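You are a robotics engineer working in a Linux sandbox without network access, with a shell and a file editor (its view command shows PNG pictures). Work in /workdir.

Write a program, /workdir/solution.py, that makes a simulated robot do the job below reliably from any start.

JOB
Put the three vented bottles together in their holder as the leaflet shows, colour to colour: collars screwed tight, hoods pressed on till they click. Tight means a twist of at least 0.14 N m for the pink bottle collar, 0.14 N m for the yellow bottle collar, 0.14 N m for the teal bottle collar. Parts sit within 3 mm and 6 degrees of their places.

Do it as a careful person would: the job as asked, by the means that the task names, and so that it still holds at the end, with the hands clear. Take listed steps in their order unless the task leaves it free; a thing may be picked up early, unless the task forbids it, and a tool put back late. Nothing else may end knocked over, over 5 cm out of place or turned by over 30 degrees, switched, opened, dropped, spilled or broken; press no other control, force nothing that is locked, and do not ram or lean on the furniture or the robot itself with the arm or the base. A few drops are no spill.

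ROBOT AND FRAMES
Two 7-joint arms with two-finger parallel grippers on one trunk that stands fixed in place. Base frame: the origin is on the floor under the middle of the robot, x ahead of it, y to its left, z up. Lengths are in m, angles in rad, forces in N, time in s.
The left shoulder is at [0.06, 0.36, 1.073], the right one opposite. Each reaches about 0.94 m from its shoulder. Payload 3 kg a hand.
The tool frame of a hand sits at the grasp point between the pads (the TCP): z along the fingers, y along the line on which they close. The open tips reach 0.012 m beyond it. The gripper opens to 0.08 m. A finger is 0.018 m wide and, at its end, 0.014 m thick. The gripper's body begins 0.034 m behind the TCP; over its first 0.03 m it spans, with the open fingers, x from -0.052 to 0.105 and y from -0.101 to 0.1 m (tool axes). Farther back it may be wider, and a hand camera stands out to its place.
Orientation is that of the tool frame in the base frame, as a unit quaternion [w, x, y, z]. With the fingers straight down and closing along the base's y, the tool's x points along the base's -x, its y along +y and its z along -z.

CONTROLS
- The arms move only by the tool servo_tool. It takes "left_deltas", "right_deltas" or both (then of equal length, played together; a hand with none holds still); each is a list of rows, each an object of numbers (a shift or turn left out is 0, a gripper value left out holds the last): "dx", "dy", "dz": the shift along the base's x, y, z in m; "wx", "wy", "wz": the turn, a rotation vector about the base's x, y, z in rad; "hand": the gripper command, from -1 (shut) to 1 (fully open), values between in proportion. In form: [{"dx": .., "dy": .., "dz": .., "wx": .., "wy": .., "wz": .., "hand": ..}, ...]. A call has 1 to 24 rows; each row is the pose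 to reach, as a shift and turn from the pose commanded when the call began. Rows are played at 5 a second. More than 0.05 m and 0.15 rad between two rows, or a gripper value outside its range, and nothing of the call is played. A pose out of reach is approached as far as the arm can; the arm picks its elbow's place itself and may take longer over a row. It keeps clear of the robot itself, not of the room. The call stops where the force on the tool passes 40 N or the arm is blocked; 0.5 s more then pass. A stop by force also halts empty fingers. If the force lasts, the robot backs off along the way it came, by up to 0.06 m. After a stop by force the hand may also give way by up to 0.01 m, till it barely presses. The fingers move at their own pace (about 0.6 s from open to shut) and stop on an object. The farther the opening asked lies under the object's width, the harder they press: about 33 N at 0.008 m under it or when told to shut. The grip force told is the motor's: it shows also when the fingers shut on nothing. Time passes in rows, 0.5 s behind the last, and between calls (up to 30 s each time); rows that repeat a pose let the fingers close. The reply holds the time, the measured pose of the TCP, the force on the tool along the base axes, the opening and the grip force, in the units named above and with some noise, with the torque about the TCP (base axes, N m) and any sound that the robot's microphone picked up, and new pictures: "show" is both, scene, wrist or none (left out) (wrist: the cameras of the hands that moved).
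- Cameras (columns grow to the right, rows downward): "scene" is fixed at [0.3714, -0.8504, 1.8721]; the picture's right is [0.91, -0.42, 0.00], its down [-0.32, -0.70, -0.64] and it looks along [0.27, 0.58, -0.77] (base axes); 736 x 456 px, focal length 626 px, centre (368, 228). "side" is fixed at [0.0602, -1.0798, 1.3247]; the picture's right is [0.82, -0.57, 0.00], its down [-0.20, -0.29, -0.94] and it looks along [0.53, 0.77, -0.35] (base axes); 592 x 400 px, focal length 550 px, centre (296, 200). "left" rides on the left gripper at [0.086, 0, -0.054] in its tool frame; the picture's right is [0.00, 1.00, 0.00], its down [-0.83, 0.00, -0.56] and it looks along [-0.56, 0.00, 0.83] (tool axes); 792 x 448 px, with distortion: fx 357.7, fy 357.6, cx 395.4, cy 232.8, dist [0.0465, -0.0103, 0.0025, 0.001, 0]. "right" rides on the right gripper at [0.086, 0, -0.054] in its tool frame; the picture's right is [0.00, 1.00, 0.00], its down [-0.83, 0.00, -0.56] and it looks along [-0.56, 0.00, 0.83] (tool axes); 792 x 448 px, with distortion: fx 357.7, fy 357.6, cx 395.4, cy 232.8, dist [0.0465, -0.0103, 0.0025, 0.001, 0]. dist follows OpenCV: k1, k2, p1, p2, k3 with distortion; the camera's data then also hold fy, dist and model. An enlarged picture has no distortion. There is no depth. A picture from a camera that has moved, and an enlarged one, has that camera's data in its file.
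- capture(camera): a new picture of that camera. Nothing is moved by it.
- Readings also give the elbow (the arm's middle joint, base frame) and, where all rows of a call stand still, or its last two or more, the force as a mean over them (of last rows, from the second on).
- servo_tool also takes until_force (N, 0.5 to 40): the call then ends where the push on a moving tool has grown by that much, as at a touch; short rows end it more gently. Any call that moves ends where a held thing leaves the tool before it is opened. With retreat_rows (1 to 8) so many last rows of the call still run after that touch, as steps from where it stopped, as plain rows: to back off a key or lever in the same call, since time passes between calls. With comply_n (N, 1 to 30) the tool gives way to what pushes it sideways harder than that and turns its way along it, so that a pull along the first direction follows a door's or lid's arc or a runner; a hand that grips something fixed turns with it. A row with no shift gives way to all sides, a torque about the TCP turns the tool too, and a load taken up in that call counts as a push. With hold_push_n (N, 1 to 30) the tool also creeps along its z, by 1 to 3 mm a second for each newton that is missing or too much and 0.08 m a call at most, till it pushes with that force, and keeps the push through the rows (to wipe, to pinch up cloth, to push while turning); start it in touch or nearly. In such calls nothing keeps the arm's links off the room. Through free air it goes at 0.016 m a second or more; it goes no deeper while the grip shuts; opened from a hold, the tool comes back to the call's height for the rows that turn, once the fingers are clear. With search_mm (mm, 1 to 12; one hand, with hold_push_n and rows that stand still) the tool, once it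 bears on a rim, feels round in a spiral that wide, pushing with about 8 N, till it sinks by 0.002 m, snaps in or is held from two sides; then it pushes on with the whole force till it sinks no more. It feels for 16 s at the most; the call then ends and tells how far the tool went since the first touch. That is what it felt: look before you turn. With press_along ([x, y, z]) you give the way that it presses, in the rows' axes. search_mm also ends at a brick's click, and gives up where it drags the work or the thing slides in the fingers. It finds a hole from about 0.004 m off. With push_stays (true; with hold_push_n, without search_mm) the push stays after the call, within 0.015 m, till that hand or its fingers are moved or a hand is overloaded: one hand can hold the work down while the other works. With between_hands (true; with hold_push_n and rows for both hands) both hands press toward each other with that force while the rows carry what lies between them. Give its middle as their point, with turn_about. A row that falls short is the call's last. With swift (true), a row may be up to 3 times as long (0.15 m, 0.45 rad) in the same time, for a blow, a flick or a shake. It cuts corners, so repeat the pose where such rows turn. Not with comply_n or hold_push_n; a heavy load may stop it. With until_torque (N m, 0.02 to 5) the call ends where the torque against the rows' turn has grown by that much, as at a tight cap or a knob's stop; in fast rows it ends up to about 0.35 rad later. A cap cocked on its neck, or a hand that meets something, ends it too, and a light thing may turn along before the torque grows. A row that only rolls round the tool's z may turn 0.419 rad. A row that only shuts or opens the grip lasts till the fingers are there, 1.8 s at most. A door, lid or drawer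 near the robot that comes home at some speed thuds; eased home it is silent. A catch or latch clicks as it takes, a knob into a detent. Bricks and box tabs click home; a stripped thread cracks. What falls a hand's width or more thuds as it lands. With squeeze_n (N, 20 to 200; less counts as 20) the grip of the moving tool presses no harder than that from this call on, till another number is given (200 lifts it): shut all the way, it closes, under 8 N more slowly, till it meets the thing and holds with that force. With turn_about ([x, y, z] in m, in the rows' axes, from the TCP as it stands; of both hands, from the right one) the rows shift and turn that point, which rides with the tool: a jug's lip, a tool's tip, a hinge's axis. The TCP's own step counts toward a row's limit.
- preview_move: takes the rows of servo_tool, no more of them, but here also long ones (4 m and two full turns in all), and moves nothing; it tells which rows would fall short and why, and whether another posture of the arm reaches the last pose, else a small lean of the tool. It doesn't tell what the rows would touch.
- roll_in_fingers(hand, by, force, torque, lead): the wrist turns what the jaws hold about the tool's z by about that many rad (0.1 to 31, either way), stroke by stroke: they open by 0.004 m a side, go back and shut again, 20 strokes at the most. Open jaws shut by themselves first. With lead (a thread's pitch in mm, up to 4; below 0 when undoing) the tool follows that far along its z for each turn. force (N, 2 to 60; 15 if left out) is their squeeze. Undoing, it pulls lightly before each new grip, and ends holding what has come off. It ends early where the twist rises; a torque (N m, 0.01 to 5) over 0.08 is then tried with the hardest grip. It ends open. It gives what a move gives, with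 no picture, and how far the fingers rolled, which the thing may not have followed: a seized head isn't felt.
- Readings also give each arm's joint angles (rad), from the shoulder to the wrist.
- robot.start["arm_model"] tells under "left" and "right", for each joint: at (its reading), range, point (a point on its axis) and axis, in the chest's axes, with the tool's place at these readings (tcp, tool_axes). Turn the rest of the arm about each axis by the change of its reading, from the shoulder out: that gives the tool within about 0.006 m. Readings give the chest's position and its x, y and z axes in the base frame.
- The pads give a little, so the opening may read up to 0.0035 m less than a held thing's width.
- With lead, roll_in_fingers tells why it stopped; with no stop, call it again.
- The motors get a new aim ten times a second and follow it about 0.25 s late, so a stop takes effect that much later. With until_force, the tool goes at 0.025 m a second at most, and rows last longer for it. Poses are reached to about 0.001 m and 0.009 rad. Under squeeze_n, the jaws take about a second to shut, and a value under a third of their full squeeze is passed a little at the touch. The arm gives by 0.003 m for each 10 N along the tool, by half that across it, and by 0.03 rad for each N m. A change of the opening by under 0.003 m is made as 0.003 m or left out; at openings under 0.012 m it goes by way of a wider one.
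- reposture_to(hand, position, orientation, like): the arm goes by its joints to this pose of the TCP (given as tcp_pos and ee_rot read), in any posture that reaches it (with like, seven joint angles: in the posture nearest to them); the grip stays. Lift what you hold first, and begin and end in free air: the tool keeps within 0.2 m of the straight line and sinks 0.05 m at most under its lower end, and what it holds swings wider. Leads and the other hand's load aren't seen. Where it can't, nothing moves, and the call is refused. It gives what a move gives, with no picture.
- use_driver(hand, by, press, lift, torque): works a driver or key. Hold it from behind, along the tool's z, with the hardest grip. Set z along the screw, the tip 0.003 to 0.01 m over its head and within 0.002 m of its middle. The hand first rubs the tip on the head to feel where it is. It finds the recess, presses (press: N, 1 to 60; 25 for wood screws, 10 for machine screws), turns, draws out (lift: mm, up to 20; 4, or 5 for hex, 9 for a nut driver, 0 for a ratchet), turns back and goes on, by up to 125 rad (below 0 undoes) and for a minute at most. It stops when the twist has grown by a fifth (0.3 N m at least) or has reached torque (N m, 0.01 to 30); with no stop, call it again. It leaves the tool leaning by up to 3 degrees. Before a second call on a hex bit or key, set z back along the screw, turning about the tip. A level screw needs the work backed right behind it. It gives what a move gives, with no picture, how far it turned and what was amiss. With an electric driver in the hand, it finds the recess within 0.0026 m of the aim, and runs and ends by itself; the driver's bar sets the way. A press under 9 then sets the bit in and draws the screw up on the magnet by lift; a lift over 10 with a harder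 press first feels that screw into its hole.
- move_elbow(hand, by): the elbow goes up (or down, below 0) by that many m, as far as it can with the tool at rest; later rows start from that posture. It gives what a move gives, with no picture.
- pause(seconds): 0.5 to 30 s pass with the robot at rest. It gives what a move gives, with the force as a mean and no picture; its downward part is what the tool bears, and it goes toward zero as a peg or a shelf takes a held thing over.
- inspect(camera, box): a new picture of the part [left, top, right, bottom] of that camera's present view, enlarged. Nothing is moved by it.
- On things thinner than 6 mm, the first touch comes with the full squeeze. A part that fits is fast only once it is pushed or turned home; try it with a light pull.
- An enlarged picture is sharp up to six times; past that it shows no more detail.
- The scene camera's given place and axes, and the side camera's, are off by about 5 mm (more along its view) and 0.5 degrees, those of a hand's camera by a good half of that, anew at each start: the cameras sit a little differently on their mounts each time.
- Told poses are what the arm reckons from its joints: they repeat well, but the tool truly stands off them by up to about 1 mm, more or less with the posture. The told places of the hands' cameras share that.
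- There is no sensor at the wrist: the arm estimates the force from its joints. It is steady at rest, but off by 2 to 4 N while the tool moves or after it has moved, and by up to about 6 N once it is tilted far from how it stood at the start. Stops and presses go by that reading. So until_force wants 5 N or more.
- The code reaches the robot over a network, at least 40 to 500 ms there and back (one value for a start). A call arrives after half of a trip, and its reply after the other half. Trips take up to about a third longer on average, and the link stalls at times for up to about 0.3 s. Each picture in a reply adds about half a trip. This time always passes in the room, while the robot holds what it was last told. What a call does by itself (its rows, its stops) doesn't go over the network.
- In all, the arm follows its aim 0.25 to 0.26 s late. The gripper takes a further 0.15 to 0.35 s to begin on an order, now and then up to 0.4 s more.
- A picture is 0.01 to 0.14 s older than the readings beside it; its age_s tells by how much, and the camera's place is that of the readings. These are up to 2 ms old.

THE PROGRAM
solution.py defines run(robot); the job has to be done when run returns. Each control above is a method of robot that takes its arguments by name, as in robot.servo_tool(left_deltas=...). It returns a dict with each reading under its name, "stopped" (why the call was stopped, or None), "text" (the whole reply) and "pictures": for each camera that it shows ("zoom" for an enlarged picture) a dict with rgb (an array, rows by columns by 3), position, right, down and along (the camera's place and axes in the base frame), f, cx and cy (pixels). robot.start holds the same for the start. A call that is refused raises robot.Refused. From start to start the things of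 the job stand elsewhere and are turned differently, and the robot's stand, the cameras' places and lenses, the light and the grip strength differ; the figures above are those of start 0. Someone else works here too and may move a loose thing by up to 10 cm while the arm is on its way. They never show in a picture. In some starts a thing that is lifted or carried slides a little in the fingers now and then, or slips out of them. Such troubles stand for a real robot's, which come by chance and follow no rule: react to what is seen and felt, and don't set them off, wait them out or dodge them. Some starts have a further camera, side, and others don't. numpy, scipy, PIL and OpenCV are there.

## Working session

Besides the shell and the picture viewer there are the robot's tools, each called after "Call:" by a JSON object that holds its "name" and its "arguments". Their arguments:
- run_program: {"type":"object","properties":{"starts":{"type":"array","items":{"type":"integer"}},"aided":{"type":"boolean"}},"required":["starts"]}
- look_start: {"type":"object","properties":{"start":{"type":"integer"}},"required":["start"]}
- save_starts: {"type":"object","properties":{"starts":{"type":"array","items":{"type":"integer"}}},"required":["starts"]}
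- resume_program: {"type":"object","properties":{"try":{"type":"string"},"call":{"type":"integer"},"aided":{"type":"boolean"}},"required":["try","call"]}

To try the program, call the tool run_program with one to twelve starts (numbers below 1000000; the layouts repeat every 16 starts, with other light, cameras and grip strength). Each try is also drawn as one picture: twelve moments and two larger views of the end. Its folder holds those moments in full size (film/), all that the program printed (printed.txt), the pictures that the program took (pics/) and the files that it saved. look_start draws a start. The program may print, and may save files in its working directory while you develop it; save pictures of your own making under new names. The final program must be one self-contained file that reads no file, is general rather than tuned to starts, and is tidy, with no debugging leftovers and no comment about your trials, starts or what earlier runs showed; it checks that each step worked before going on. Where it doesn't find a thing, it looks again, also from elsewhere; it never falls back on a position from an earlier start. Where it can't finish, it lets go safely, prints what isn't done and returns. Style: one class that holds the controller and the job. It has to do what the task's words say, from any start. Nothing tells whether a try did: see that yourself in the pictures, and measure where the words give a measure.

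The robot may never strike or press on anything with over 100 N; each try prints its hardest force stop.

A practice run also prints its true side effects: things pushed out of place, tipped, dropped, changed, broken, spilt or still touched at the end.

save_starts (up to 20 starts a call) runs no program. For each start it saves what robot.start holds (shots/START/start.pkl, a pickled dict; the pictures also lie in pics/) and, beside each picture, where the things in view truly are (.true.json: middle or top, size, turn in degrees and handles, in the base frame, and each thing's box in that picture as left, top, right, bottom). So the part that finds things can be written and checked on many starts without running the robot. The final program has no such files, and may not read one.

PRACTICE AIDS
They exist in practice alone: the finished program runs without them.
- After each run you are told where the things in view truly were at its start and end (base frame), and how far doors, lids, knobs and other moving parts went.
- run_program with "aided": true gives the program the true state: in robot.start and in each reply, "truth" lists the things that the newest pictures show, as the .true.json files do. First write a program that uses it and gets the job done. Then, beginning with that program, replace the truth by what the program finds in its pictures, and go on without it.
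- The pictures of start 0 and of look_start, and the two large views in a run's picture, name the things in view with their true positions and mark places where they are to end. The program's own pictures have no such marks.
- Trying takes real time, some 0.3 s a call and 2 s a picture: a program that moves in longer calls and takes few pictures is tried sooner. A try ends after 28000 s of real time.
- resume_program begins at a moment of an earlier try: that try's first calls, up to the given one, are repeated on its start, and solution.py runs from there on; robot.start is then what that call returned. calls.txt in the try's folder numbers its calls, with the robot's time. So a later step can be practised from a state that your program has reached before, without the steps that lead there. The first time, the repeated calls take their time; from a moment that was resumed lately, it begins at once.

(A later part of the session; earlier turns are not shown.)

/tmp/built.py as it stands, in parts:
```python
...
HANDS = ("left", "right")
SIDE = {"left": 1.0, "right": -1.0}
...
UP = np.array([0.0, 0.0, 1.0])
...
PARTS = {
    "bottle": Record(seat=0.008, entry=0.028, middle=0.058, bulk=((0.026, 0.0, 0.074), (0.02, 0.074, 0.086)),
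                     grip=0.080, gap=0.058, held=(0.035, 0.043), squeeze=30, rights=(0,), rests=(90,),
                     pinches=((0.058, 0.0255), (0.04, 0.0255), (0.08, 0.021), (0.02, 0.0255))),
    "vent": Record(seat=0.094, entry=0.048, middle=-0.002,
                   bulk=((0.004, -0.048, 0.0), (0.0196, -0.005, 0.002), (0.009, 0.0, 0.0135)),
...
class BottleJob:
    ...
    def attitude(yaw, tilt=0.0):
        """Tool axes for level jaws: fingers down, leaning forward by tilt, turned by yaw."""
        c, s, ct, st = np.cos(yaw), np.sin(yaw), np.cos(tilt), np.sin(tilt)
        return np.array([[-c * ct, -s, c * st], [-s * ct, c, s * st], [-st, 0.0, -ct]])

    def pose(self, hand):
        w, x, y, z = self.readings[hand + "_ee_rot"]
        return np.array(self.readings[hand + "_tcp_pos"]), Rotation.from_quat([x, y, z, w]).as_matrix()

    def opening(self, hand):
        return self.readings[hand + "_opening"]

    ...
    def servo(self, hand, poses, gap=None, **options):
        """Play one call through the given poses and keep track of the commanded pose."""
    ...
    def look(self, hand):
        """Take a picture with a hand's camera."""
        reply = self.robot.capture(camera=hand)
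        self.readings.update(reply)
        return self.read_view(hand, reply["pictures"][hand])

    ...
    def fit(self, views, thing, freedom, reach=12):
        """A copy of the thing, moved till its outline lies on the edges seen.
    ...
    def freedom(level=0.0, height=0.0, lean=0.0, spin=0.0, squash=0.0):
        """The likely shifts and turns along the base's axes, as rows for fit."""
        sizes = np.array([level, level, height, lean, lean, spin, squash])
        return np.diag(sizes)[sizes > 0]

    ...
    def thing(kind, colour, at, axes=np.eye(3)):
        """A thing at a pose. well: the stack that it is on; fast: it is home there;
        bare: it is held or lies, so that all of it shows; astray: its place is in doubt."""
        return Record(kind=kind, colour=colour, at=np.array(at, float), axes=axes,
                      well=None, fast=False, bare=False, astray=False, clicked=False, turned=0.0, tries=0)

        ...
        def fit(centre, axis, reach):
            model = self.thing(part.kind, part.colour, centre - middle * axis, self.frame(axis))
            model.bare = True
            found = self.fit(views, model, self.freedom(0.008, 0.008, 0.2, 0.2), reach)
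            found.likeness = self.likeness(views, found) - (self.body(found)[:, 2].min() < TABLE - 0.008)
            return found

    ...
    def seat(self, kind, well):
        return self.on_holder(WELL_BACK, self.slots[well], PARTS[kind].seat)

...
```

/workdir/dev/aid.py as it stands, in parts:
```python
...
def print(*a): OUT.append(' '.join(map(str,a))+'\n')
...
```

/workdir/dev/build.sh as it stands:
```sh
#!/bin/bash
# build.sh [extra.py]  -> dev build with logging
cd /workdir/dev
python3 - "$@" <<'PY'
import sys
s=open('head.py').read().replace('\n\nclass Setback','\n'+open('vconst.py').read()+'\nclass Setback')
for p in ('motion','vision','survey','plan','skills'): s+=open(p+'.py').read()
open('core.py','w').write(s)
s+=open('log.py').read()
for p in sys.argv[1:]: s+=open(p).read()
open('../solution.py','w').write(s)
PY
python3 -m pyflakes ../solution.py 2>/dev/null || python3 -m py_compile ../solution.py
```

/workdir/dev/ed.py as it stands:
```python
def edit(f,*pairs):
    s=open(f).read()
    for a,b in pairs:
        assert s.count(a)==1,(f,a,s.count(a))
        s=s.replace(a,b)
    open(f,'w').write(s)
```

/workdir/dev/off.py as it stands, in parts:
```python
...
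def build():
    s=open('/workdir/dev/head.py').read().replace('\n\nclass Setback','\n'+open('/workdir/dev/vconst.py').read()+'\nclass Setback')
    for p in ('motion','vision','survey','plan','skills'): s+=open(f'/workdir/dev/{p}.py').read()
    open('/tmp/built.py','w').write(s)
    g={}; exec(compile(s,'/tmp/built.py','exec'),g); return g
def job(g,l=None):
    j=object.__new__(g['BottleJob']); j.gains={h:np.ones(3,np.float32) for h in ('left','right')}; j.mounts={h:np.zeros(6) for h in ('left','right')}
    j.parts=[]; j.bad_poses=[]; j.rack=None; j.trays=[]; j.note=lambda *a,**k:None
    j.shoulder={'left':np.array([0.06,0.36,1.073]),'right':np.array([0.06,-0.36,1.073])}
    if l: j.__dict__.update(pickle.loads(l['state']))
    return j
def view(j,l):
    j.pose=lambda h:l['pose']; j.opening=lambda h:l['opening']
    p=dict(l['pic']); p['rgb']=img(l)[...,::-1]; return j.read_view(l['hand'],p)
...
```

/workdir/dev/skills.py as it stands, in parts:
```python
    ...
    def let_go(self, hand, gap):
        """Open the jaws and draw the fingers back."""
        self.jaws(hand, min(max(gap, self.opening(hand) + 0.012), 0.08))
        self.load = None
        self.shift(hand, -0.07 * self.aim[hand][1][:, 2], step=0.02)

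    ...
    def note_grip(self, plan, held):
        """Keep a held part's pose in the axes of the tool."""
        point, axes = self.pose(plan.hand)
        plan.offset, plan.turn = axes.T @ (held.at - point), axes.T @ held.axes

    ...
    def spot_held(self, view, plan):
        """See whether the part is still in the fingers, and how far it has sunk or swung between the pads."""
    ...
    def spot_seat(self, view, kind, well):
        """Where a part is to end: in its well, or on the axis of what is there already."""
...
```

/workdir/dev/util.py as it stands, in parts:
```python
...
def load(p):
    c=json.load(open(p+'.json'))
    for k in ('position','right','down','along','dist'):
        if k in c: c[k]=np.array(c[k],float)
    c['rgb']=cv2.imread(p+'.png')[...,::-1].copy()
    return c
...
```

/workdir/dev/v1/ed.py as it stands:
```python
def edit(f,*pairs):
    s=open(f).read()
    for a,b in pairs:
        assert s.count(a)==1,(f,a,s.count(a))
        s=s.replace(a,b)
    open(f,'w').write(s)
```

```bash
cd /workdir/dev; cp old/skills_026.py /tmp/sk_old.py; cp skills.py /tmp/sk_new.py; cat > t_aim.py <<'EOF'
from off import *
import glob,re
g=build(); R=g['Record']; UP=g['UP']; PARTS=g['PARTS']
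NAMES={'bottle':'vented','vent':'vent tube','teat':'teat','collar':'collar','hood':'hood'}
LIFT={'bottle':0.043,'vent':-0.017,'teat':0.017,'collar':0.0108,'hood':0.018}
def true(kind,at,truth):
    c=[np.array(t['centre'])-LIFT[kind]*UP for t in truth if NAMES[kind] in t['name']]
    a=min(c,key=lambda x:np.linalg.norm(x-at),default=None)
    return a if a is not None and np.linalg.norm(a-at)<0.02 else np.full(3,np.nan)
res=[]
for f in sorted(glob.glob('held?.pkl')):
  for c in pickle.load(open(f,'rb')):
    l=c['pick']; j=job(g,l); v=view(j,l); hand=l['hand']
    part=min((p for p in j.parts if not p.well),key=lambda p:np.linalg.norm(p.at+PARTS[p.kind].grip*p.axes[:,2]-v.tool[0]))
    if part.kind not in sys.argv[1:]: continue
    jaw=v.tool[1][:,1]; pa=v.tool[1]
    held=j.thing(part.kind,part.colour,part.at-jaw*(jaw@(part.at-v.tool[0])),part.axes); held.bare=part.bare
    if part.kind=='teat': held.axes=(np.eye(3)+min(l['opening']/0.0098-1,0)*np.outer(jaw,jaw))@held.axes
    found=j.fit([v],held,j.freedom(0.001,lean=0.003,squash=0.05),10)
    free=j.fit([v],held,j.freedom(0.002,0.002,lean=0.003,squash=0.002),10)
    plan=R(hand=hand,part=part); j.note_grip(plan,found if found.support>0.4 else held)
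    l=c['held'][0]; j=job(g,l); v=view(j,l); got={}
    j.note=lambda tag,**k:got.update(k)
    try: j.spot_held(v,plan)
    except g['Setback']: continue
    fo=got['found']; well=min(g['COLOURS'],key=lambda w:np.linalg.norm((j.seat('collar',w)-fo.at)[:2]))
    if np.linalg.norm((j.seat('collar',well)-fo.at)[:2])>0.07: continue
    if part.colour: well=part.colour
    try: goal=j.spot_seat(v,part.kind,well)
    except Exception: continue
    ax=v.tool[1]; yaw=np.arctan2(-ax[0,1],ax[1,1]); A=j.attitude(yaw)
    eh=A.T@(fo.at-true(part.kind,fo.at,l['truth'])); b=true('bottle',j.seat('bottle',well),l['truth']); es=A.T@(goal-b); te=A.T@(true('teat',j.seat('teat',well),l['truth'])-b)
    sh=[float(m[2]) for m in re.finditer(r'\[(\d+)\] lower short=(\S+)',open(f"/workdir/runs/{c['run']}/out.txt").read()) if 0<int(m[1])-l['clock']<9]
    rel=(es-eh)*1000
    res.append(rel[:2])
    print(c['run'][:3],c['run'][9:],round(l['clock']),hand[0],part.colour,'yaw %.1f>%.1f tilt %.2f'%(np.arctan2(-pa[0,1],pa[1,1]),yaw,np.arctan2(-ax[2,0],-ax[2,2])),'part-seat',rel[:2].round(1),'teat',(te[:2]*1000).round(0),'free',(pa.T@(free.at-found.at)*1000).round(1)[::2],'short',round(sh[0]*1000,1) if sh else None)
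print(np.nanmean(res,0),np.nanstd(res,0))
EOF
python3 t_aim.py collar
```

```text
020 17 343 r teal yaw 1.0>0.2 tilt 0.27 part-seat [-0.   0.8] teat [-1.  2.] free [-1.2  1.6] short -0.8
020 17 666 l yellow yaw -0.0>-0.0 tilt -0.01 part-seat [-0.1 -0.2] teat [-1.  0.] free [ 0.5 -0.5] short -0.4
020 17 832 l pink yaw 0.0>-0.0 tilt -0.00 part-seat [-0.  -0.3] teat [-0. -1.] free [ 0.7 -0.7] short -0.9
020 20 349 r teal yaw 1.0>0.2 tilt 0.27 part-seat [1.2 1.2] teat [1. 0.] free [-1.2  1.5] short 0.0
020 20 706 l yellow yaw 0.0>-0.0 tilt 0.00 part-seat [ 0.2 -0.8] teat [0. 0.] free [ 1.5 -1.7] short 1.4
020 20 867 l pink yaw -0.0>-0.0 tilt 0.00 part-seat [0.7 0.5] teat [0. 1.] free [ 1.4 -1.5] short 0.6
020 22 269 r teal yaw 1.1>0.0 tilt 0.00 part-seat [-2.5  0.1] teat [0. 0.] free [-0.5  0.5] short 0.7
020 22 448 r pink yaw 0.9>0.0 tilt 0.00 part-seat [-1.3  0.7] teat [1. 0.] free [ 0.2 -0.2] short 1.7
020 25 448 r yellow yaw 1.1>-0.0 tilt 0.00 part-seat [-0.8  0.4] teat [0. 1.] free [ 0.4 -0.3] short -0.7
020 26 388 r teal yaw 0.9>0.0 tilt 0.01 part-seat [-0.2 -1.8] teat [ 1. -1.] free [0. 0.] short -0.2
020 27 280 r teal yaw 1.1>-0.0 tilt -0.00 part-seat [-0.1 -0.9] teat [ 2. -0.] free [ 0.1 -0.1] short 0.6
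020 27 412 r yellow yaw -1.0>-0.0 tilt 0.00 part-seat [-0.6 -0. ] teat [0. 0.] free [ 0.3 -0.3] short 0.5
022 22 298 r teal yaw 1.1>0.0 tilt 0.01 part-seat [-0.9  0.5] teat [-1. -1.] free [-0.4  0.4] short 1.5
022 22 407 r yellow yaw 2.2>0.0 tilt 0.00 part-seat [-0.9 -0.2] teat [ 1. -1.] free [-0.3  0.3] short 8.2
022 22 470 l yellow yaw -0.0>-0.0 tilt -0.00 part-seat [ 0.7 -0.3] teat [-1.  0.] free [ 0.7 -0.7] short 0.2
022 22 575 r pink yaw -0.9>0.0 tilt 0.00 part-seat [0.  0.3] teat [1. 0.] free [-0.6  0.5] short 0.8
022 23 273 r teal yaw 1.2>-0.0 tilt -0.00 part-seat [ 0.7 -0.1] teat [0. 0.] free [ 0.3 -0.3] short -1.6
022 23 368 r yellow yaw 1.0>-0.0 tilt 0.00 part-seat [ 0.2 -0.2] teat [ 1. -0.] free [ 0.4 -0.5] short -0.6
022 23 472 r pink yaw -0.7>-0.0 tilt 0.44 part-seat [ 0.6 -0.4] teat [ 1. -1.] free [ 1. -1.] short 4.4
022 24 361 r teal yaw 1.4>0.2 tilt 0.18 part-seat [0.6 0.2] teat [1. 1.] free [-0.1  0.1] short 0.1
022 24 472 l yellow yaw -1.0>0.0 tilt 0.27 part-seat [0.4 1. ] teat [1. 1.] free [ 1. -1.] short 0.5
022 24 684 l pink yaw 0.0>0.0 tilt 0.00 part-seat [0.2 0.1] teat [1. 0.] free [ 0.6 -0.6] short 0.4
022 25 297 r teal yaw 1.0>-0.0 tilt -0.00 part-seat [-0.6 -0. ] teat [ 1. -0.] free [ 0.1 -0.1] short 7.6
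022 25 406 r yellow yaw 1.0>-0.0 tilt 0.00 part-seat [-1.   0.3] teat [-0. -1.] free [ 0. -0.] short 2.3
022 25 526 r pink yaw -0.7>-0.0 tilt 0.44 part-seat [ 2.9 -0.3] teat [0. 1.] free [ 1.5 -1.8] short 6.1
022 26 304 r teal yaw 1.3>0.0 tilt -0.01 part-seat [0.5 1.3] teat [0. 0.] free [ 0.9 -0.9] short 0.2
022 26 401 r yellow yaw -1.0>0.2 tilt 0.08 part-seat [0.4 0. ] teat [-0.  1.] free [ 1.  -1.1] short 5.5
022 26 560 r pink yaw -0.7>0.0 tilt 0.44 part-seat [-0.1 -0.3] teat [0. 0.] free [ 1.5 -2. ] short 0.4
022 3 400 r teal yaw -1.1>0.0 tilt 0.00 part-seat [1.3 0. ] teat [1. 1.] free [ 0.2 -0.2] short 0.4
022 3 538 r yellow yaw 1.0>0.6 tilt 0.18 part-seat [-0.4 -0.1] teat [1. 1.] free [ 0.2 -0.3] short 3.0
022 3 768 r pink yaw -0.7>0.7 tilt 0.44 part-seat [ 2.5 -0.5] teat [ 1. -1.] free [ 1.5 -1.7] short -0.1
023 1 759 r yellow yaw 0.8>-2.9 tilt -0.52 part-seat [-0.1  0.8] teat [-1. -0.] free [ 0.7 -0.6] short 4.5
023 1 925 l pink yaw -0.0>-0.0 tilt -0.00 part-seat [ 1.2 -0.1] teat [0. 0.] free [ 1.2 -1.3] short 0.2
023 2 649 r yellow yaw 1.0>0.1 tilt 0.26 part-seat [-0.6  0.2] teat [0. 0.] free [ 0.6 -0.6] short 0.7
023 3 934 r teal yaw 1.0>0.0 tilt -0.00 part-seat [-0.3  0.5] teat [-0.  1.] free [-0.  0.] short 1.0
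023 3 1146 l pink yaw 0.0>-0.0 tilt -0.00 part-seat [ 0.6 -0.3] teat [ 1. -0.] free [ 0.7 -0.7] short 4.2
[0.11759758 0.06088886] [0.97362223 0.59217786]
```

```bash
cd /workdir/runs; for r in "022_start22 411" "022_start25 301" "022_start26 405" "022_start23 476"; do set -- $r; echo $1; grep -m1 -E "^\[($(($2-1))|$2|$(($2+1))|$(($2+2)))\] lower" $1/out.txt; awk -v t=$2 '$2>t-6 && $2<t+4' $1/calls.txt; done; cat ../dev/x_res.py | head -30
```

```text
022_start22
[411] lower short=0.0082 F[1.6, 1.0, -0.5] z0.8529 o0.0495 g27.3 TOUCH
259 407.0 s servo_tool
260 407.2 s capture
261 408.6 s servo_tool
262 411.3 s servo_tool
263 412.8 s servo_tool
264 413.7 s servo_tool
265 413.9 s capture
022_start25
[302] lower short=0.0076 F[0.1, -1.2, 0.0] z0.8525 o0.0502 g26.4 TOUCH
196 296.8 s servo_tool
197 297.0 s capture
198 299.3 s servo_tool
199 302.1 s servo_tool
200 303.6 s servo_tool
201 304.6 s servo_tool
202 304.8 s capture
022_start26
[405] lower short=0.0055 F[-0.6, -0.2, -0.4] z0.8532 o0.0495 g26.1 TOUCH
267 400.7 s servo_tool
268 400.9 s capture
269 402.3 s servo_tool
270 405.2 s servo_tool
271 406.7 s servo_tool
272 408.3 s servo_tool
273 408.4 s capture
022_start23
[477] lower short=0.0044 F[-2.6, -1.1, 1.0] z0.8518 o0.05 g24.3 TOUCH
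310 472.4 s servo_tool
311 472.4 s capture
312 473.8 s servo_tool
313 476.6 s servo_tool
314 478.0 s servo_tool
315 479.5 s servo_tool
316 479.6 s capture

import base64
STATE=pickle.loads(base64.b64decode(b'gASVWxUAAAAAAAB9lCiMBm1vdW50c5R9lCiMBGxlZnSUjBZudW1weS5fY29yZS5tdWx0aWFycmF5lIwMX3JlY29uc3RydWN0lJOUjAVudW1weZSMB25kYXJyYXmUk5RLAIWUQwFilIeUUpQoSwFLBoWUaAeMBWR0eXBllJOUjAJmOJSJiIeUUpQoSwOMATyUTk5OSv////9K/////0sAdJRiiUMwwIvkiQvlQj8BhX2Yk6VkP/Dz9QUqTmU/pV2s0mXCbD9TAJ4J1XlVPw1rZMON9ks/lHSUYowFcmlnaHSUaAZoCUsAhZRoC4eUUpQoSwFLBoWUaBOJQzDLEZBjYaNwPzPulbY5pEU/i8W8ScgkHT8S1O4Fy9VcP0Nkc4FXIym/QRi4RVwoWD+UdJRidYwFZ2FpbnOUfZQoaANoBmgJSwCFlGgLh5RSlChLAUsDhZRoEIwCZjSUiYiHlFKUKEsDaBROTk5K/////0r/////SwB0lGKJQwx2DH4/AACAP4g/fz+UdJRiaBhoBmgJSwCFlGgLh5RSlChLAUsDhZRoJ4lDDNdvhz8AAIA/Y3V0P5R0lGJ1jAZob2xkZXKUaAZoCUsAhZRoC4eUUpQoSwFLA4WUaBOJQxhoEkQvH7fmP4MO6NRUwbw/vW182vF0YD+UdJRijAVzbG90c5R9lCiMBHBpbmuURz+3Cj1wo9cKjAZ5ZWxsb3eURwAAAAAAAAAAjAR0ZWFslEe/two9cKPXCnWMBXRyYXlzlF2UKIwFdHlwZXOUjA9TaW1wbGVOYW1lc3BhY2WUk5QpUpR9lCiMBGtpbmSUjAR0cmF5lIwGY29sb3VylE6MAmF0lGgGaAlLAIWUaAuHlFKUKEsBSwOFlGgTiUMYNpdn9be55T+Suy5Y8urHv65H4XoUruc/lHSUYowEYXhlc5RoBmgJSwCFlGgLh5RSlChLAUsDSwOGlGgTiUNI6JDAK/z/7z84Y+W6E09fvwAAAAAAAAAAOWPluhNPXz/nkMAr/P/vPwAAAAAAAAAAAAAAAAAAAAAAAAAAAAAAAP///////+8/lHSUYowEd2VsbJROjARiYXJllImMBHNpemWURz/RJul41P30Rz/Odsi0OVgQhpSMBHNlZW6UaASMBnNjYWxhcpSTlGgTQwi9mnhWNBLgP5SGlFKUjAdzdXBwb3J0lGhbaBNDCEQCbz8k8OY/lIaUUpR1YmhBKVKUfZQoaERoRWhGTmhHaAZoCUsAhZRoC4eUUpQoSwFLA4WUaBOJQxi6YSkTzM7lP0MjHohxi9k/rkfhehSu5z+UdJRiaE5oBmgJSwCFlGgLh5RSlChLAUsDSwOGlGgTiUNIzOZG2P3/7z8ly2WlIH1XPwAAAAAAAAAAJMtlpSB9V7/M5kbY/f/vPwAAAAAAAAAAAAAAAAAAAAAAAAAAAAAAAP7//////+8/lHSUYmhVTmhWiWhXRz/RJul41P30Rz/JWBBiTdLyhpRoWWhbaBNDCL9Y8oslv+A/lIaUUpRoX2hbaBNDCKWwvRXos+M/lIaUUpR1YmWMBHJhY2uUaEEpUpR9lChoR2gGaAlLAIWUaAuHlFKUKEsBSwOFlGgTiUMYnC6qZIu45T9mU1DJs6K8v65H4XoUruc/lHSUYmhOaFF1YowFcGFydHOUXZQoaEEpUpR9lChoRIwEaG9vZJRoRmg6aEdoBmgJSwCFlGgLh5RSlChLAUsDhZRoE4lDGI3o2Z1Yjug/d43BY7SZ3D9IuIUABdDnP5R0lGJoTmgGaAlLAIWUaAuHlFKUKEsBSwNLA4aUaBOJQ0gAAAAAAADwPwAAAAAAAAAAAAAAAAAAAAAAAAAAAAAAAAAAAAAAAPA/AAAAAAAAAAAAAAAAAAAAAAAAAAAAAAAAAAAAAAAA8D+UdJRiaFVOaFaJaFloW2gTQwgAAAAAAADwP5SGlFKUaF9oW2gTQwgAAAAAAADwP5SGlFKUjAVwaXhlbJRoBmgJSwCFlGgLh5RSlChLAUsChZRoE4lDEJTQrrK583pANCu6SCA8cECUdJRidWJoQSlSlH2UKGhEaIVoRmg7aEdoBmgJSwCFlGgLh5RSlChLAUsDhZRoE4lDGA1023Fh1+U/4yFM5Xye3D8y8nFtis7nP5R0lGJoTmgGaAlLAIWUaAuHlFKUKEsBSwNLA4aUaBOJQ0gAAAAA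AADwPwAAAAAAAAAAAAAAAAAAAAAAAAAAAAAAAAAAAAAAAPA/AAAAAAAAAAAAAAAAAAAAAAAAAAAAAAAAAAAAAAAA8D+UdJRiaFVOaFaJaFloW2gTQwgAAAAAAADwP5SGlFKUaF9oW2gTQwgAAAAAAADwP5SGlFKUaJhoBmgJSwCFlGgLh5RSlChLAUsChZRoE4lDEMEfmBMGNHtAe0i93QILaECUdJRidWJoQSlSlH2UKGhEaIVoRmg8aEdoBmgJSwCFlGgLh5RSlChLAUsDhZRoE4lDGLBnpRObHuM/fGd/Ynyg3D+3gLNfIM3nP5R0lGJoTmgGaAlLAIWUaAuHlFKUKEsBSwNLA4aUaBOJQ0gAAAAAAADwPwAAAAAAAAAAAAAAAAAAAAAAAAAAAAAAAAAAAAAAAPA/AAAAAAAAAAAAAAAAAAAAAAAAAAAAAAAAAAAAAAAA8D+UdJRiaFVOaFaJaFloW2gTQwgAAAAAAADwP5SGlFKUaF9oW2gTQwgAAAAAAADwP5SGlFKUaJhoBmgJSwCFlGgLh5RSlChLAUsChZRoE4lDEEt5woJqhHtAsJUFNgUgW0CUdJRidWJoQSlSlH2UKGhEjAR2ZW50lGhGTmhHaAZoCUsAhZRoC4eUUpQoSwFLA4WUaBOJQxjnFM3DIBHnP12ahkGL6ck/46WbxCCw6j+UdJRiaE5oBmgJSwCFlGgLh5RSlChLAUsDSwOGlGgTiUNIAAAAAAAA8D8AAAAAAAAAAAAAAAAAAAAAAAAAAAAAAAAAAAAAAADwPwAAAAAAAAAAAAAAAAAAAAAAAAAAAAAAAAAAAAAAAPA/lHSUYmhVaDpoVoloWWhbaBNDCAAAAAAAAPA/lIaUUpRoX2hbaBNDCAAAAAAAAPA/lIaUUpRomGgGaAlLAIWUaAuHlFKUKEsBSwKFlGgTiUMQoqENFPyCfUDVXAKxrLNqQJR0lGKMBGZhc3SUiXViaEEpUpR9lChoRGjVaEZOaEdoBmgJSwCFlGgLh5RSlChLAUsDhZRoE4lDGGovLh6JDuc/W/+ShszsvD/jpZvEILDqP5R0lGJoTmgGaAlLAIWUaAuHlFKUKEsBSwNLA4aUaBOJQ0gAAAAAAADwPwAAAAAAAAAAAAAAAAAAAAAAAAAAAAAAAAAAAAAAAPA/AAAAAAAAAAAAAAAAAAAAAAAAAAAAAAAAAAAAAAAA8D+UdJRiaFVoO2hWiWhZaFtoE0MIAAAAAAAA8D+UhpRSlGhfaFtoE0MIAAAAAAAA8D+UhpRSlGiYaAZoCUsAhZRoC4eUUpQoSwFLAoWUaBOJQxBuDhNBCy5+QLmCfU7P8F1AlHSUYmjuiXViaEEpUpR9lChoRGjVaEZOaEdoBmgJSwCFlGgLh5RSlChLAUsDhZRoE4lDGGVRjWYdC+c/CF1mXkEilz/jpZvEILDqP5R0lGJoTmgGaAlLAIWUaAuHlFKUKEsBSwNLA4aUaBOJQ0gAAAAAAADwPwAAAAAAAAAAAAAAAAAAAAAAAAAAAAAAAAAAAAAAAPA/AAAAAAAAAAAAAAAAAAAAAAAAAAAAAAAAAAAAAAAA8D+UdJRiaFVoPGhWiWhZaFtoE0MIAAAAAAAA8D+UhpRSlGhfaFtoE0MIAAAAAAAA8D+UhpRSlGiYaAZoCUsAhZRoC4eUUpQoSwFLAoWUaBOJQxC7vbJgPpt8QBtwKohsunRAlHSUYmjuiXViaEEpUpR9lChoRIwEdGVhdJRoRk5oR2gGaAlLAIWUaAuHlFKUKEsBSwOFlGgTiUMYV4lrv6986D9OiDOSev/Hv1BO1f8mzec/lHSUYmhOaAZoCUsAhZRoC4eUUpQoSwFLA0sDhpRoE4lDSAAAAAAAAPA/AAAAAAAAAAAAAAAAAAAAAAAAAAAAAAAAAAAAAAAA8D8AAAAAAAAAAAAAAAAAAAAAAAAAAAAAAAAAAAAAAADwP5R0lGJoVU5oVoloWWhbaBNDCAAAAAAAAPA/lIaUUpRoX2hbaBNDCF9fX19fX+8/lIaUUpRomGgGaAlLAIWUaAuHlFKUKEsBSwKFlGgTiUMQkuOED+ycd0CU3b55Q/FxQJR0lGJ1YmhBKVKUfZQoaERqJQEAAGhGTmhHaAZoCUsAhZRoC4eUUpQoSwFLA4WUaBOJQxjFknCd2w7nPx8BDh7M2ck/jZduEoPA6j+UdJRiaE5oBmgJSwCFlGgLh5RSlChLAUsDSwOGlGgTiUNIAAAAAAAA8D8AAAAAAAAAAAAAAAAAAAAAAAAAAAAAAAAAAAAAAADwPwAAAAAAAAAAAAAAAAAAAAAAAAAAAAAAAAAAAAAAAPA/lHSUYmhVaDpoVoloWWhbaBNDCAAAAAAAAPA/lIaUUpRoX2hbaBNDCAAAAAAAAPA/lIaU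UpRomGgGaAlLAIWUaAuHlFKUKEsBSwKFlGgTiUMQaKmvV2rVfEDElHcuSt1dQJR0lGJo7ol1YmhBKVKUfZQoaESMBmNvbGxhcpRoRmg6aEdoBmgJSwCFlGgLh5RSlChLAUsDhZRoE4lDGKW3KdsafOg/UR9VNmv90L92tLrRHM/nP5R0lGJoTmgGaAlLAIWUaAuHlFKUKEsBSwNLA4aUaBOJQ0gAAAAAAADwPwAAAAAAAAAAAAAAAAAAAAAAAAAAAAAAAAAAAAAAAPA/AAAAAAAAAAAAAAAAAAAAAAAAAAAAAAAAAAAAAAAA8D+UdJRiaFVOaFaJaFloW2gTQwgAAAAAAADwP5SGlFKUaF9oW2gTQwhDeQ3lNZTvP5SGlFKUaJhoBmgJSwCFlGgLh5RSlChLAUsChZRoE4lDECPQo9ICs3JArojIGawzc0CUdJRidWJoQSlSlH2UKGhEaloBAABoRmg7aEdoBmgJSwCFlGgLh5RSlChLAUsDhZRoE4lDGKM/3p9QCeM/xnbTXyEC0b/IhJ9bec/nP5R0lGJoTmgGaAlLAIWUaAuHlFKUKEsBSwNLA4aUaBOJQ0gAAAAAAADwPwAAAAAAAAAAAAAAAAAAAAAAAAAAAAAAAAAAAAAAAPA/AAAAAAAAAAAAAAAAAAAAAAAAAAAAAAAAAAAAAAAA8D+UdJRiaFVOaFaJaFloW2gTQwgAAAAAAADwP5SGlFKUaF9oW2gTQwgAAAAAAADwP5SGlFKUaJhoBmgJSwCFlGgLh5RSlChLAUsChZRoE4lDEGzo2jjN8GhABEgyAC1+YECUdJRidWJoQSlSlH2UKGhEaiUBAABoRk5oR2gGaAlLAIWUaAuHlFKUKEsBSwOFlGgTiUMY8r+q7x0G5z/bxEAdn2eXP42XbhKDwOo/lHSUYmhOaAZoCUsAhZRoC4eUUpQoSwFLA0sDhpRoE4lDSAAAAAAAAPA/AAAAAAAAAAAAAAAAAAAAAAAAAAAAAAAAAAAAAAAA8D8AAAAAAAAAAAAAAAAAAAAAAAAAAAAAAAAAAAAAAADwP5R0lGJoVWg8aFaJaFloW2gTQwgAAAAAAADwP5SGlFKUaF9oW2gTQwgiPVA5u4XvP5SGlFKUaJhoBmgJSwCFlGgLh5RSlChLAUsChZRoE4lDEJvULrr4fnVArJwZIgWyaUCUdJRiaO6JdWJoQSlSlH2UKGhEaloBAABoRmg8aEdoBmgJSwCFlGgLh5RSlChLAUsDhZRoE4lDGO4JuRwEw+U/HXdCZ0wB0b8hekd8m83nP5R0lGJoTmgGaAlLAIWUaAuHlFKUKEsBSwNLA4aUaBOJQ0gAAAAAAADwPwAAAAAAAAAAAAAAAAAAAAAAAAAAAAAAAAAAAAAAAPA/AAAAAAAAAAAAAAAAAAAAAAAAAAAAAAAAAAAAAAAA8D+UdJRiaFVOaFaJaFloW2gTQwgAAAAAAADwP5SGlFKUaF9oW2gTQwizdeg3W4fuP5SGlFKUaJhoBmgJSwCFlGgLh5RSlChLAUsChZRoE4lDEKwZgmTcBXBA0vOd1P7ibECUdJRidWJoQSlSlH2UKGhEjAZib3R0bGWUaEZoOmhHaAZoCUsAhZRoC4eUUpQoSwFLA4WUaBOJQxhDTkfj1RLnPxk2A9Ei4sk/VQ4tsp3v5z+UdJRiaE5oBmgJSwCFlGgLh5RSlChLAUsDSwOGlGgTiUNIAAAAAAAA8D8AAAAAAAAAAAAAAAAAAAAAAAAAAAAAAAAAAAAAAADwPwAAAAAAAAAAAAAAAAAAAAAAAAAAAAAAAAAAAAAAAPA/lHSUYmhVaDpoVoloWWhbaBNDCAAAAAAAAPA/lIaUUpRoX2hbaBNDCFpaWlpaWuo/lIaUUpRomGgGaAlLAIWUaAuHlFKUKEsBSwKFlGgTiUMQfP63AR10dEDFg2yBID9vQJR0lGJo7ol1YmhBKVKUfZQoaERqwwEAAGhGaDtoR2gGaAlLAIWUaAuHlFKUKEsBSwOFlGgTiUMYPnzG7/oS5z83+xpHUuK8P1UOLbKd7+c/lHSUYmhOaAZoCUsAhZRoC4eUUpQoSwFLA0sDhpRoE4lDSAAAAAAAAPA/AAAAAAAAAAAAAAAAAAAAAAAAAAAAAAAAAAAAAAAA8D8AAAAAAAAAAAAAAAAAAAAAAAAAAAAAAAAAAAAAAADwP5R0lGJoVWg7aFaJaFloW2gTQwgAAAAAAADwP5SGlFKUaF9oW2gTQwj8FJcMwTrqP5SGlFKUaJhoBmgJSwCFlGgLh5RSlChLAUsChZRoE4lDEI9AI8lJ7XdAQrsQfDBPdECUdJRiaO6JdWJoQSlSlH2UKGhEasMBAABoRmg8aEdoBmgJSwCFlGgLh5RSlChLAUsDhZRoE4lDGJVwC1Ys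EOc/Vh6S+HNtlz9VDi2yne/nP5R0lGJoTmgGaAlLAIWUaAuHlFKUKEsBSwNLA4aUaBOJQ0gAAAAAAADwPwAAAAAAAAAAAAAAAAAAAAAAAAAAAAAAAAAAAAAAAPA/AAAAAAAAAAAAAAAAAAAAAAAAAAAAAAAAAAAAAAAA8D+UdJRiaFVoPGhWiWhZaFtoE0MIAAAAAAAA8D+UhpRSlGhfaFtoE0MI/a4WN2F+5z+UhpRSlGiYaAZoCUsAhZRoC4eUUpQoSwFLAoWUaBOJQxDT1bgbptRvQIQWz/UoGmNAlHSUYmjuiXViZXUu'))
class Resumed(Logged):
    def __init__(self,robot):
        robot.start.setdefault('arm_model',{h:{'point':[[0.06,0.36*SIDE[h],0]]} for h in HANDS})
        robot.start.setdefault('chest position',[0,0,1.073])
        super().__init__(robot); self.__dict__.update(STATE)
        if self.layout is None:
            self.layout=self.footing(self.holder)
            if (self.trays[0].at-self.rack.at)@self.rack.axes[:,1]<0: self.rack.axes=self.rack.axes*(-1,-1,1)
            for p in self.parts: p.__dict__.update(fast=bool(p.well),astray=False,clicked=False,turned=0.0,tries=0)
    def survey(self): pass
JOB=Resumed
```

```bash
cd /workdir/dev; rm x_res.py; cat > x_search.py <<'EOF'

class Search(Logged):
    def __init__(self,robot):
        robot.start.setdefault('arm_model',{h:{'point':[[0.06,0.36*SIDE[h],0]]} for h in HANDS})
        robot.start.setdefault('chest position',[0,0,1.073])
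        super().__init__(robot)
    def show(self,h):
        self.look(h); p=self.pose(h)[0]
        print(round(self.readings['clock'],1),p,self.opening(h),self.readings[h+'_wrist_force'],[(t['name'].split()[-1],t['centre'],t['tilt']) for t in self.truth if np.linalg.norm(np.array(t['centre'])[:2]-p[:2])<0.03 and 'holder' not in t['name']])
    def run(self):
        h=min(HANDS,key=lambda h:self.pose(h)[0][2]); self.show(h)
        r=self.servo(h,[self.aim[h]]*2,0.0,hold_push_n=8,press_along=[0,0,-1],search_mm=3,squeeze_n=200)
        print(r['stopped'],[l[:300] for l in r['text'].split('\n') if l and not l.startswith(('left','right','chest','clock','truth'))]); self.show(h)
        self.let_go(h,0.062); self.show(h)
JOB=Search
EOF
./build.sh x_search.py
```

```text
(no output)
```

Call:
{"name": "resume_program", "arguments": {"try": "runs/022_start25", "call": 199, "aided": true}}

```text
start 25: the program ran to its end; ended at 324 s after 6 calls; force stops 0; side effects: none; picture: runs/027_start25/film.png
truly, at the start (base frame, m): bamboo bottle holder middle [0.641, 0.043, 0.758], turned -90.0 degrees; pink vented bottle middle [0.61, 0.283, 0.787], turned -90.0 degrees; blue vent tube middle [0.525, -0.183, 0.78], turned -90.0 degrees; latex teat middle [0.525, -0.258, 0.761], turned -90.0 degrees; yellow vented bottle middle [0.695, 0.283, 0.787], turned -90.0 degrees; blue vent tube middle [0.61, -0.183, 0.78], turned -90.0 degrees; latex teat middle [0.61, -0.258, 0.761], turned -90.0 degrees; teal vented bottle middle [0.525, 0.282, 0.787], turned -90.0 degrees; blue vent tube middle [0.695, -0.183, 0.78], turned -90.0 degrees; latex teat middle [0.695, -0.258, 0.761], turned -90.0 degrees; pink bottle collar middle [0.695, -0.336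, 0.755], turned -135.0 degrees; pink bottle hood middle [0.695, 0.376, 0.762], turned -135.0 degrees; yellow bottle collar middle [0.525, -0.336, 0.755], turned -135.0 degrees; yellow bottle hood middle [0.61, 0.376, 0.762], turned -135.0 degrees; teal bottle collar middle [0.61, -0.336, 0.755], turned -135.0 degrees; teal bottle hood middle [0.525, 0.375, 0.762], turned -135.0 degrees
truly, at the end (base frame, m): bamboo bottle holder middle [0.64, 0.04, 0.758], turned -91.0 degrees; pink vented bottle middle [0.652, 0.129, 0.791], turned -86.0 degrees; blue vent tube middle [0.652, -0.051, 0.816], turned -77.0 degrees; latex teat middle [0.652, 0.13, 0.853], turned -100.0 degrees; yellow vented bottle middle [0.652, 0.04, 0.791], turned -89.0 degrees; blue vent tube middle [0.652, 0.13, 0.816], turned -92.0 degrees; latex teat middle [0.651, 0.039, 0.853], turned -84.0 degrees; teal vented bottle middle [0.651, -0.052, 0.791], turned -76.0 degrees; blue vent tube middle [0.652, 0.04, 0.816], turned -89.0 degrees; latex teat middle [0.651, -0.051, 0.853], turned -62.0 degrees; pink bottle collar middle [0.695, -0.336, 0.755], turned -135.0 degrees; pink bottle hood middle [0.695, 0.376, 0.762], turned -135.0 degrees; yellow bottle collar middle [0.525, -0.336, 0.755], turned -135.0 degrees; yellow bottle hood middle [0.61, 0.376, 0.762], turned -135.0 degrees; teal bottle collar middle [0.651, -0.052, 0.84], turned 165.0 degrees; teal bottle hood middle [0.525, 0.375, 0.762], turned -135.0 degrees
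302.1 [ 0.6501 -0.0463  0.8524] 0.0502 [0.1, -1.2, 0.0] [('tube', [0.652, -0.047, 0.816], 0), ('bottle', [0.652, -0.047, 0.791], 0), ('teat', [0.652, -0.047, 0.853], 0), ('collar', [0.652, -0.047, 0.848], 3)]
None ['the right tool went since the first touch: [-0.0016, -0.0051, -0.0006]']
320.3 [ 0.6494 -0.0514  0.8447] 0.0499 [0.0, 0.5, 7.2] [('tube', [0.652, -0.051, 0.816], 0), ('bottle', [0.651, -0.051, 0.791], 0), ('teat', [0.651, -0.051, 0.853], 0), ('collar', [0.651, -0.052, 0.84], 0)]
323.7 [ 0.6484 -0.0541  0.9102] 0.0619 [-0.1, 0.0, -1.0] [('tube', [0.652, -0.051, 0.816], 0), ('bottle', [0.651, -0.052, 0.791], 0), ('teat', [0.651, -0.051, 0.853], 0), ('collar', [0.651, -0.052, 0.84], 0)]
```

```bash
cd /workdir/dev; python3 - <<'EOF'
from ed import edit
edit('x_search.py',('''        r=self.servo(h,[self.aim[h]]*2,0.0,hold_push_n=8,press_along=[0,0,-1],search_mm=3,squeeze_n=200)
        print(r['stopped'],[l[:300] for l in r['text'].split('\\n') if l and not l.startswith(('left','right','chest','clock','truth'))]); self.show(h)
''','''        p,ax=self.aim[h]; z0=p[2]
        for rad in (0.0015,0.0025):
            q=np.r_[p[:2],self.aim[h][0][2]]
            poses=[(q+rad*np.array([np.cos(a),np.sin(a),0]),ax) for a in np.arange(0,13)*np.pi/4]+[(q,ax)]*2
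            r=self.servo(h,poses,hold_push_n=5,press_along=[0,0,-1]); print(rad,r['stopped']); self.show(h)
'''))
EOF
./build.sh x_search.py
```

```text
(no output)
```

Call:
{"name": "resume_program", "arguments": {"try": "runs/022_start25", "call": 199, "aided": true}}

```text
start 25: the program ran to its end; ended at 314 s after 8 calls; force stops 0; side effects: none; picture: runs/028_start25/film.png
truly, at the start (base frame, m): bamboo bottle holder middle [0.641, 0.043, 0.758], turned -90.0 degrees; pink vented bottle middle [0.61, 0.283, 0.787], turned -90.0 degrees; blue vent tube middle [0.525, -0.183, 0.78], turned -90.0 degrees; latex teat middle [0.525, -0.258, 0.761], turned -90.0 degrees; yellow vented bottle middle [0.695, 0.283, 0.787], turned -90.0 degrees; blue vent tube middle [0.61, -0.183, 0.78], turned -90.0 degrees; latex teat middle [0.61, -0.258, 0.761], turned -90.0 degrees; teal vented bottle middle [0.525, 0.282, 0.787], turned -90.0 degrees; blue vent tube middle [0.695, -0.183, 0.78], turned -90.0 degrees; latex teat middle [0.695, -0.258, 0.761], turned -90.0 degrees; pink bottle collar middle [0.695, -0.336, 0.755], turned -135.0 degrees; pink bottle hood middle [0.695, 0.376, 0.762], turned -135.0 degrees; yellow bottle collar middle [0.525, -0.336, 0.755], turned -135.0 degrees; yellow bottle hood middle [0.61, 0.376, 0.762], turned -135.0 degrees; teal bottle collar middle [0.61, -0.336, 0.755], turned -135.0 degrees; teal bottle hood middle [0.525, 0.375, 0.762], turned -135.0 degrees
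truly, at the end (base frame, m): bamboo bottle holder middle [0.641, 0.043, 0.758], turned -90.0 degrees; pink vented bottle middle [0.652, 0.132, 0.791], turned -86.0 degrees; blue vent tube middle [0.651, -0.046, 0.816], turned -92.0 degrees; latex teat middle [0.652, 0.133, 0.853], turned -100.0 degrees; yellow vented bottle middle [0.652, 0.043, 0.791], turned -88.0 degrees; blue vent tube middle [0.651, 0.133, 0.816], turned -92.0 degrees; latex teat middle [0.652, 0.042, 0.853], turned -84.0 degrees; teal vented bottle middle [0.651, -0.047, 0.791], turned -92.0 degrees; blue vent tube middle [0.652, 0.042, 0.816], turned -89.0 degrees; latex teat middle [0.652, -0.047, 0.853], turned -70.0 degrees; pink bottle collar middle [0.695, -0.336, 0.755], turned -135.0 degrees; pink bottle hood middle [0.695, 0.376, 0.762], turned -135.0 degrees; yellow bottle collar middle [0.525, -0.336, 0.755], turned -135.0 degrees; yellow bottle hood middle [0.61, 0.376, 0.762], turned -135.0 degrees; teal bottle collar middle [0.651, -0.047, 0.84], turned 164.0 degrees; teal bottle hood middle [0.525, 0.375, 0.762], turned -135.0 degrees
302.1 [ 0.6501 -0.0463  0.8524] 0.0502 [0.1, -1.2, 0.0] [('tube', [0.652, -0.047, 0.816], 0), ('bottle', [0.652, -0.047, 0.791], 0), ('teat', [0.652, -0.047, 0.853], 0), ('collar', [0.652, -0.047, 0.848], 3)]
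0.0015 None
306.2 [ 0.65   -0.0462  0.8447] 0.0502 [-1.1, -1.6, 5.7] [('tube', [0.652, -0.046, 0.816], 0), ('bottle', [0.652, -0.047, 0.791], 0), ('teat', [0.653, -0.047, 0.853], 0), ('collar', [0.652, -0.047, 0.84], 0)]
0.0025 None
310.3 [ 0.6496 -0.0465  0.8447] 0.0502 [0.0, 0.4, 4.9] [('tube', [0.652, -0.047, 0.816], 0), ('bottle', [0.652, -0.047, 0.791], 0), ('teat', [0.652, -0.047, 0.853], 0), ('collar', [0.651, -0.047, 0.84], 0)]
314.0 [ 0.6506 -0.047   0.9127] 0.0624 [0.7, -0.3, -0.9] [('tube', [0.651, -0.046, 0.816], 0), ('bottle', [0.651, -0.047, 0.791], 0), ('teat', [0.652, -0.047, 0.853], 0), ('collar', [0.651, -0.047, 0.84], 0)]
```

Call:
{"name": "resume_program", "arguments": {"try": "runs/022_start22", "call": 262, "aided": true}}

```text
start 22: the program ran to its end; ended at 423 s after 8 calls; force stops 0; side effects: none; picture: runs/029_start22/film.png
truly, at the start (base frame, m): bamboo bottle holder middle [0.677, 0.007, 0.758], turned -90.0 degrees; pink vented bottle middle [0.646, 0.247, 0.787], turned -90.0 degrees; blue vent tube middle [0.561, -0.218, 0.78], turned -90.0 degrees; latex teat middle [0.561, -0.293, 0.761], turned -90.0 degrees; yellow vented bottle middle [0.731, 0.247, 0.787], turned -90.0 degrees; blue vent tube middle [0.646, -0.218, 0.78], turned -90.0 degrees; latex teat middle [0.646, -0.293, 0.761], turned -90.0 degrees; teal vented bottle middle [0.561, 0.247, 0.787], turned -90.0 degrees; blue vent tube middle [0.731, -0.218, 0.78], turned -90.0 degrees; latex teat middle [0.731, -0.293, 0.761], turned -90.0 degrees; pink bottle collar middle [0.731, -0.371, 0.755], turned -135.0 degrees; pink bottle hood middle [0.731, 0.34, 0.762], turned -135.0 degrees; yellow bottle collar middle [0.561, -0.371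, 0.755], turned -135.0 degrees; yellow bottle hood middle [0.646, 0.34, 0.762], turned -135.0 degrees; teal bottle collar middle [0.646, -0.371, 0.755], turned -135.0 degrees; teal bottle hood middle [0.561, 0.34, 0.762], turned -135.0 degrees
truly, at the end (base frame, m): bamboo bottle holder middle [0.678, 0.007, 0.758], turned -90.0 degrees; pink vented bottle middle [0.69, 0.097, 0.791], turned -90.0 degrees; blue vent tube middle [0.69, 0.097, 0.816], turned -90.0 degrees; latex teat middle [0.687, 0.006, 0.853], turned -92.0 degrees; yellow vented bottle middle [0.688, 0.007, 0.791], turned -92.0 degrees; blue vent tube middle [0.688, -0.083, 0.816], turned -99.0 degrees; latex teat middle [0.689, 0.097, 0.853], turned -90.0 degrees; teal vented bottle middle [0.688, -0.083, 0.791], turned -95.0 degrees; blue vent tube middle [0.688, 0.006, 0.816], turned -86.0 degrees; latex teat middle [0.688, -0.082, 0.853], turned -96.0 degrees; pink bottle collar middle [0.731, -0.371, 0.755], turned -135.0 degrees; pink bottle hood middle [0.731, 0.34, 0.762], turned -135.0 degrees; yellow bottle collar middle [0.688, 0.007, 0.84], turned 104.0 degrees; yellow bottle hood middle [0.646, 0.34, 0.762], turned -135.0 degrees; teal bottle collar middle [0.688, -0.083, 0.836], turned -19.0 degrees; teal bottle hood middle [0.561, 0.34, 0.762], turned -135.0 degrees
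411.3 [0.6888 0.0085 0.8527] 0.0495 [1.6, 1.0, -0.5] [('teat', [0.688, 0.006, 0.853], 0), ('bottle', [0.689, 0.007, 0.791], 0), ('tube', [0.688, 0.007, 0.816], 0), ('collar', [0.691, 0.007, 0.848], 3)]
0.0015 None
415.4 [0.6887 0.0086 0.8464] 0.0495 [0.6, -0.2, 3.0] [('teat', [0.691, 0.008, 0.853], 1), ('bottle', [0.689, 0.007, 0.791], 1), ('tube', [0.69, 0.007, 0.817], 1), ('collar', [0.691, 0.007, 0.842], 6)]
0.0025 None
419.4 [0.6885 0.0087 0.8445] 0.0495 [-0.9, -0.2, 4.8] [('teat', [0.692, 0.008, 0.853], 1), ('bottle', [0.689, 0.007, 0.791], 1), ('tube', [0.69, 0.008, 0.817], 1), ('collar', [0.69, 0.008, 0.84], 1)]
423.2 [0.6886 0.0081 0.9116] 0.0625 [1.9, -0.2, -0.6] [('teat', [0.687, 0.006, 0.853], 0), ('bottle', [0.688, 0.007, 0.791], 0), ('tube', [0.688, 0.006, 0.816], 0), ('collar', [0.688, 0.007, 0.84], 0)]
```

Call:
{"name": "resume_program", "arguments": {"try": "runs/022_start26", "call": 270, "aided": true}}

```text
start 26: the program ran to its end; ended at 416 s after 8 calls; force stops 0; side effects: none; picture: runs/030_start26/film.png
truly, at the start (base frame, m): bamboo bottle holder middle [0.782, -0.028, 0.758], turned -90.0 degrees; pink vented bottle middle [0.755, 0.209, 0.787], turned -93.0 degrees; blue vent tube middle [0.667, -0.254, 0.78], turned -90.0 degrees; latex teat middle [0.667, -0.329, 0.761], turned -90.0 degrees; yellow vented bottle middle [0.84, 0.205, 0.787], turned -93.0 degrees; blue vent tube middle [0.752, -0.254, 0.78], turned -90.0 degrees; latex teat middle [0.752, -0.329, 0.761], turned -90.0 degrees; teal vented bottle middle [0.67, 0.214, 0.787], turned -93.0 degrees; blue vent tube middle [0.837, -0.254, 0.78], turned -90.0 degrees; latex teat middle [0.837, -0.329, 0.761], turned -90.0 degrees;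 pink bottle collar middle [0.837, -0.407, 0.755], turned -135.0 degrees; pink bottle hood middle [0.844, 0.298, 0.762], turned -138.0 degrees; yellow bottle collar middle [0.667, -0.407, 0.755], turned -135.0 degrees; yellow bottle hood middle [0.76, 0.302, 0.762], turned -138.0 degrees; teal bottle collar middle [0.752, -0.407, 0.755], turned -135.0 degrees; teal bottle hood middle [0.675, 0.307, 0.762], turned -138.0 degrees
truly, at the end (base frame, m): bamboo bottle holder middle [0.782, -0.028, 0.758], turned -90.0 degrees; pink vented bottle middle [0.793, 0.062, 0.791], turned -92.0 degrees; blue vent tube middle [0.794, -0.118, 0.816], turned -95.0 degrees; latex teat middle [0.792, 0.062, 0.853], turned -87.0 degrees; yellow vented bottle middle [0.794, -0.028, 0.791], turned -109.0 degrees; blue vent tube middle [0.793, 0.061, 0.816], turned -62.0 degrees; latex teat middle [0.793, -0.118, 0.853], turned -109.0 degrees; teal vented bottle middle [0.794, -0.118, 0.791], turned -137.0 degrees; blue vent tube middle [0.794, -0.028, 0.816], turned -90.0 degrees; latex teat middle [0.794, -0.027, 0.853], turned -97.0 degrees; pink bottle collar middle [0.837, -0.407, 0.755], turned -135.0 degrees; pink bottle hood middle [0.844, 0.298, 0.762], turned -138.0 degrees; yellow bottle collar middle [0.794, -0.028, 0.84], turned -65.0 degrees; yellow bottle hood middle [0.76, 0.302, 0.762], turned -138.0 degrees; teal bottle collar middle [0.794, -0.118, 0.836], turned -37.0 degrees; teal bottle hood middle [0.675, 0.307, 0.762], turned -138.0 degrees
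405.2 [ 0.7892 -0.0287  0.8532] 0.0495 [-0.6, -0.2, -0.4] [('bottle', [0.793, -0.028, 0.791], 0), ('tube', [0.792, -0.029, 0.816], 0), ('teat', [0.792, -0.029, 0.853], 0), ('collar', [0.791, -0.029, 0.848], 5)]
0.0015 None
409.2 [ 0.7886 -0.0283  0.8469] 0.0495 [-1.5, -0.9, 4.8] [('bottle', [0.792, -0.028, 0.792], 2), ('tube', [0.791, -0.029, 0.817], 2), ('teat', [0.79, -0.029, 0.853], 2), ('collar', [0.79, -0.028, 0.842], 5)]
0.0025 None
413.1 [ 0.7895 -0.029   0.847 ] 0.0495 [0.0, -0.6, 5.1] [('bottle', [0.793, -0.028, 0.791], 2), ('tube', [0.792, -0.029, 0.817], 2), ('teat', [0.79, -0.029, 0.853], 2), ('collar', [0.791, -0.029, 0.842], 5)]
416.2 [ 0.7824 -0.0312  0.9122] 0.0625 [-0.3, -1.1, -0.3] [('bottle', [0.794, -0.028, 0.791], 0), ('tube', [0.794, -0.028, 0.816], 0), ('teat', [0.794, -0.027, 0.853], 0), ('collar', [0.794, -0.028, 0.84], 0)]
```

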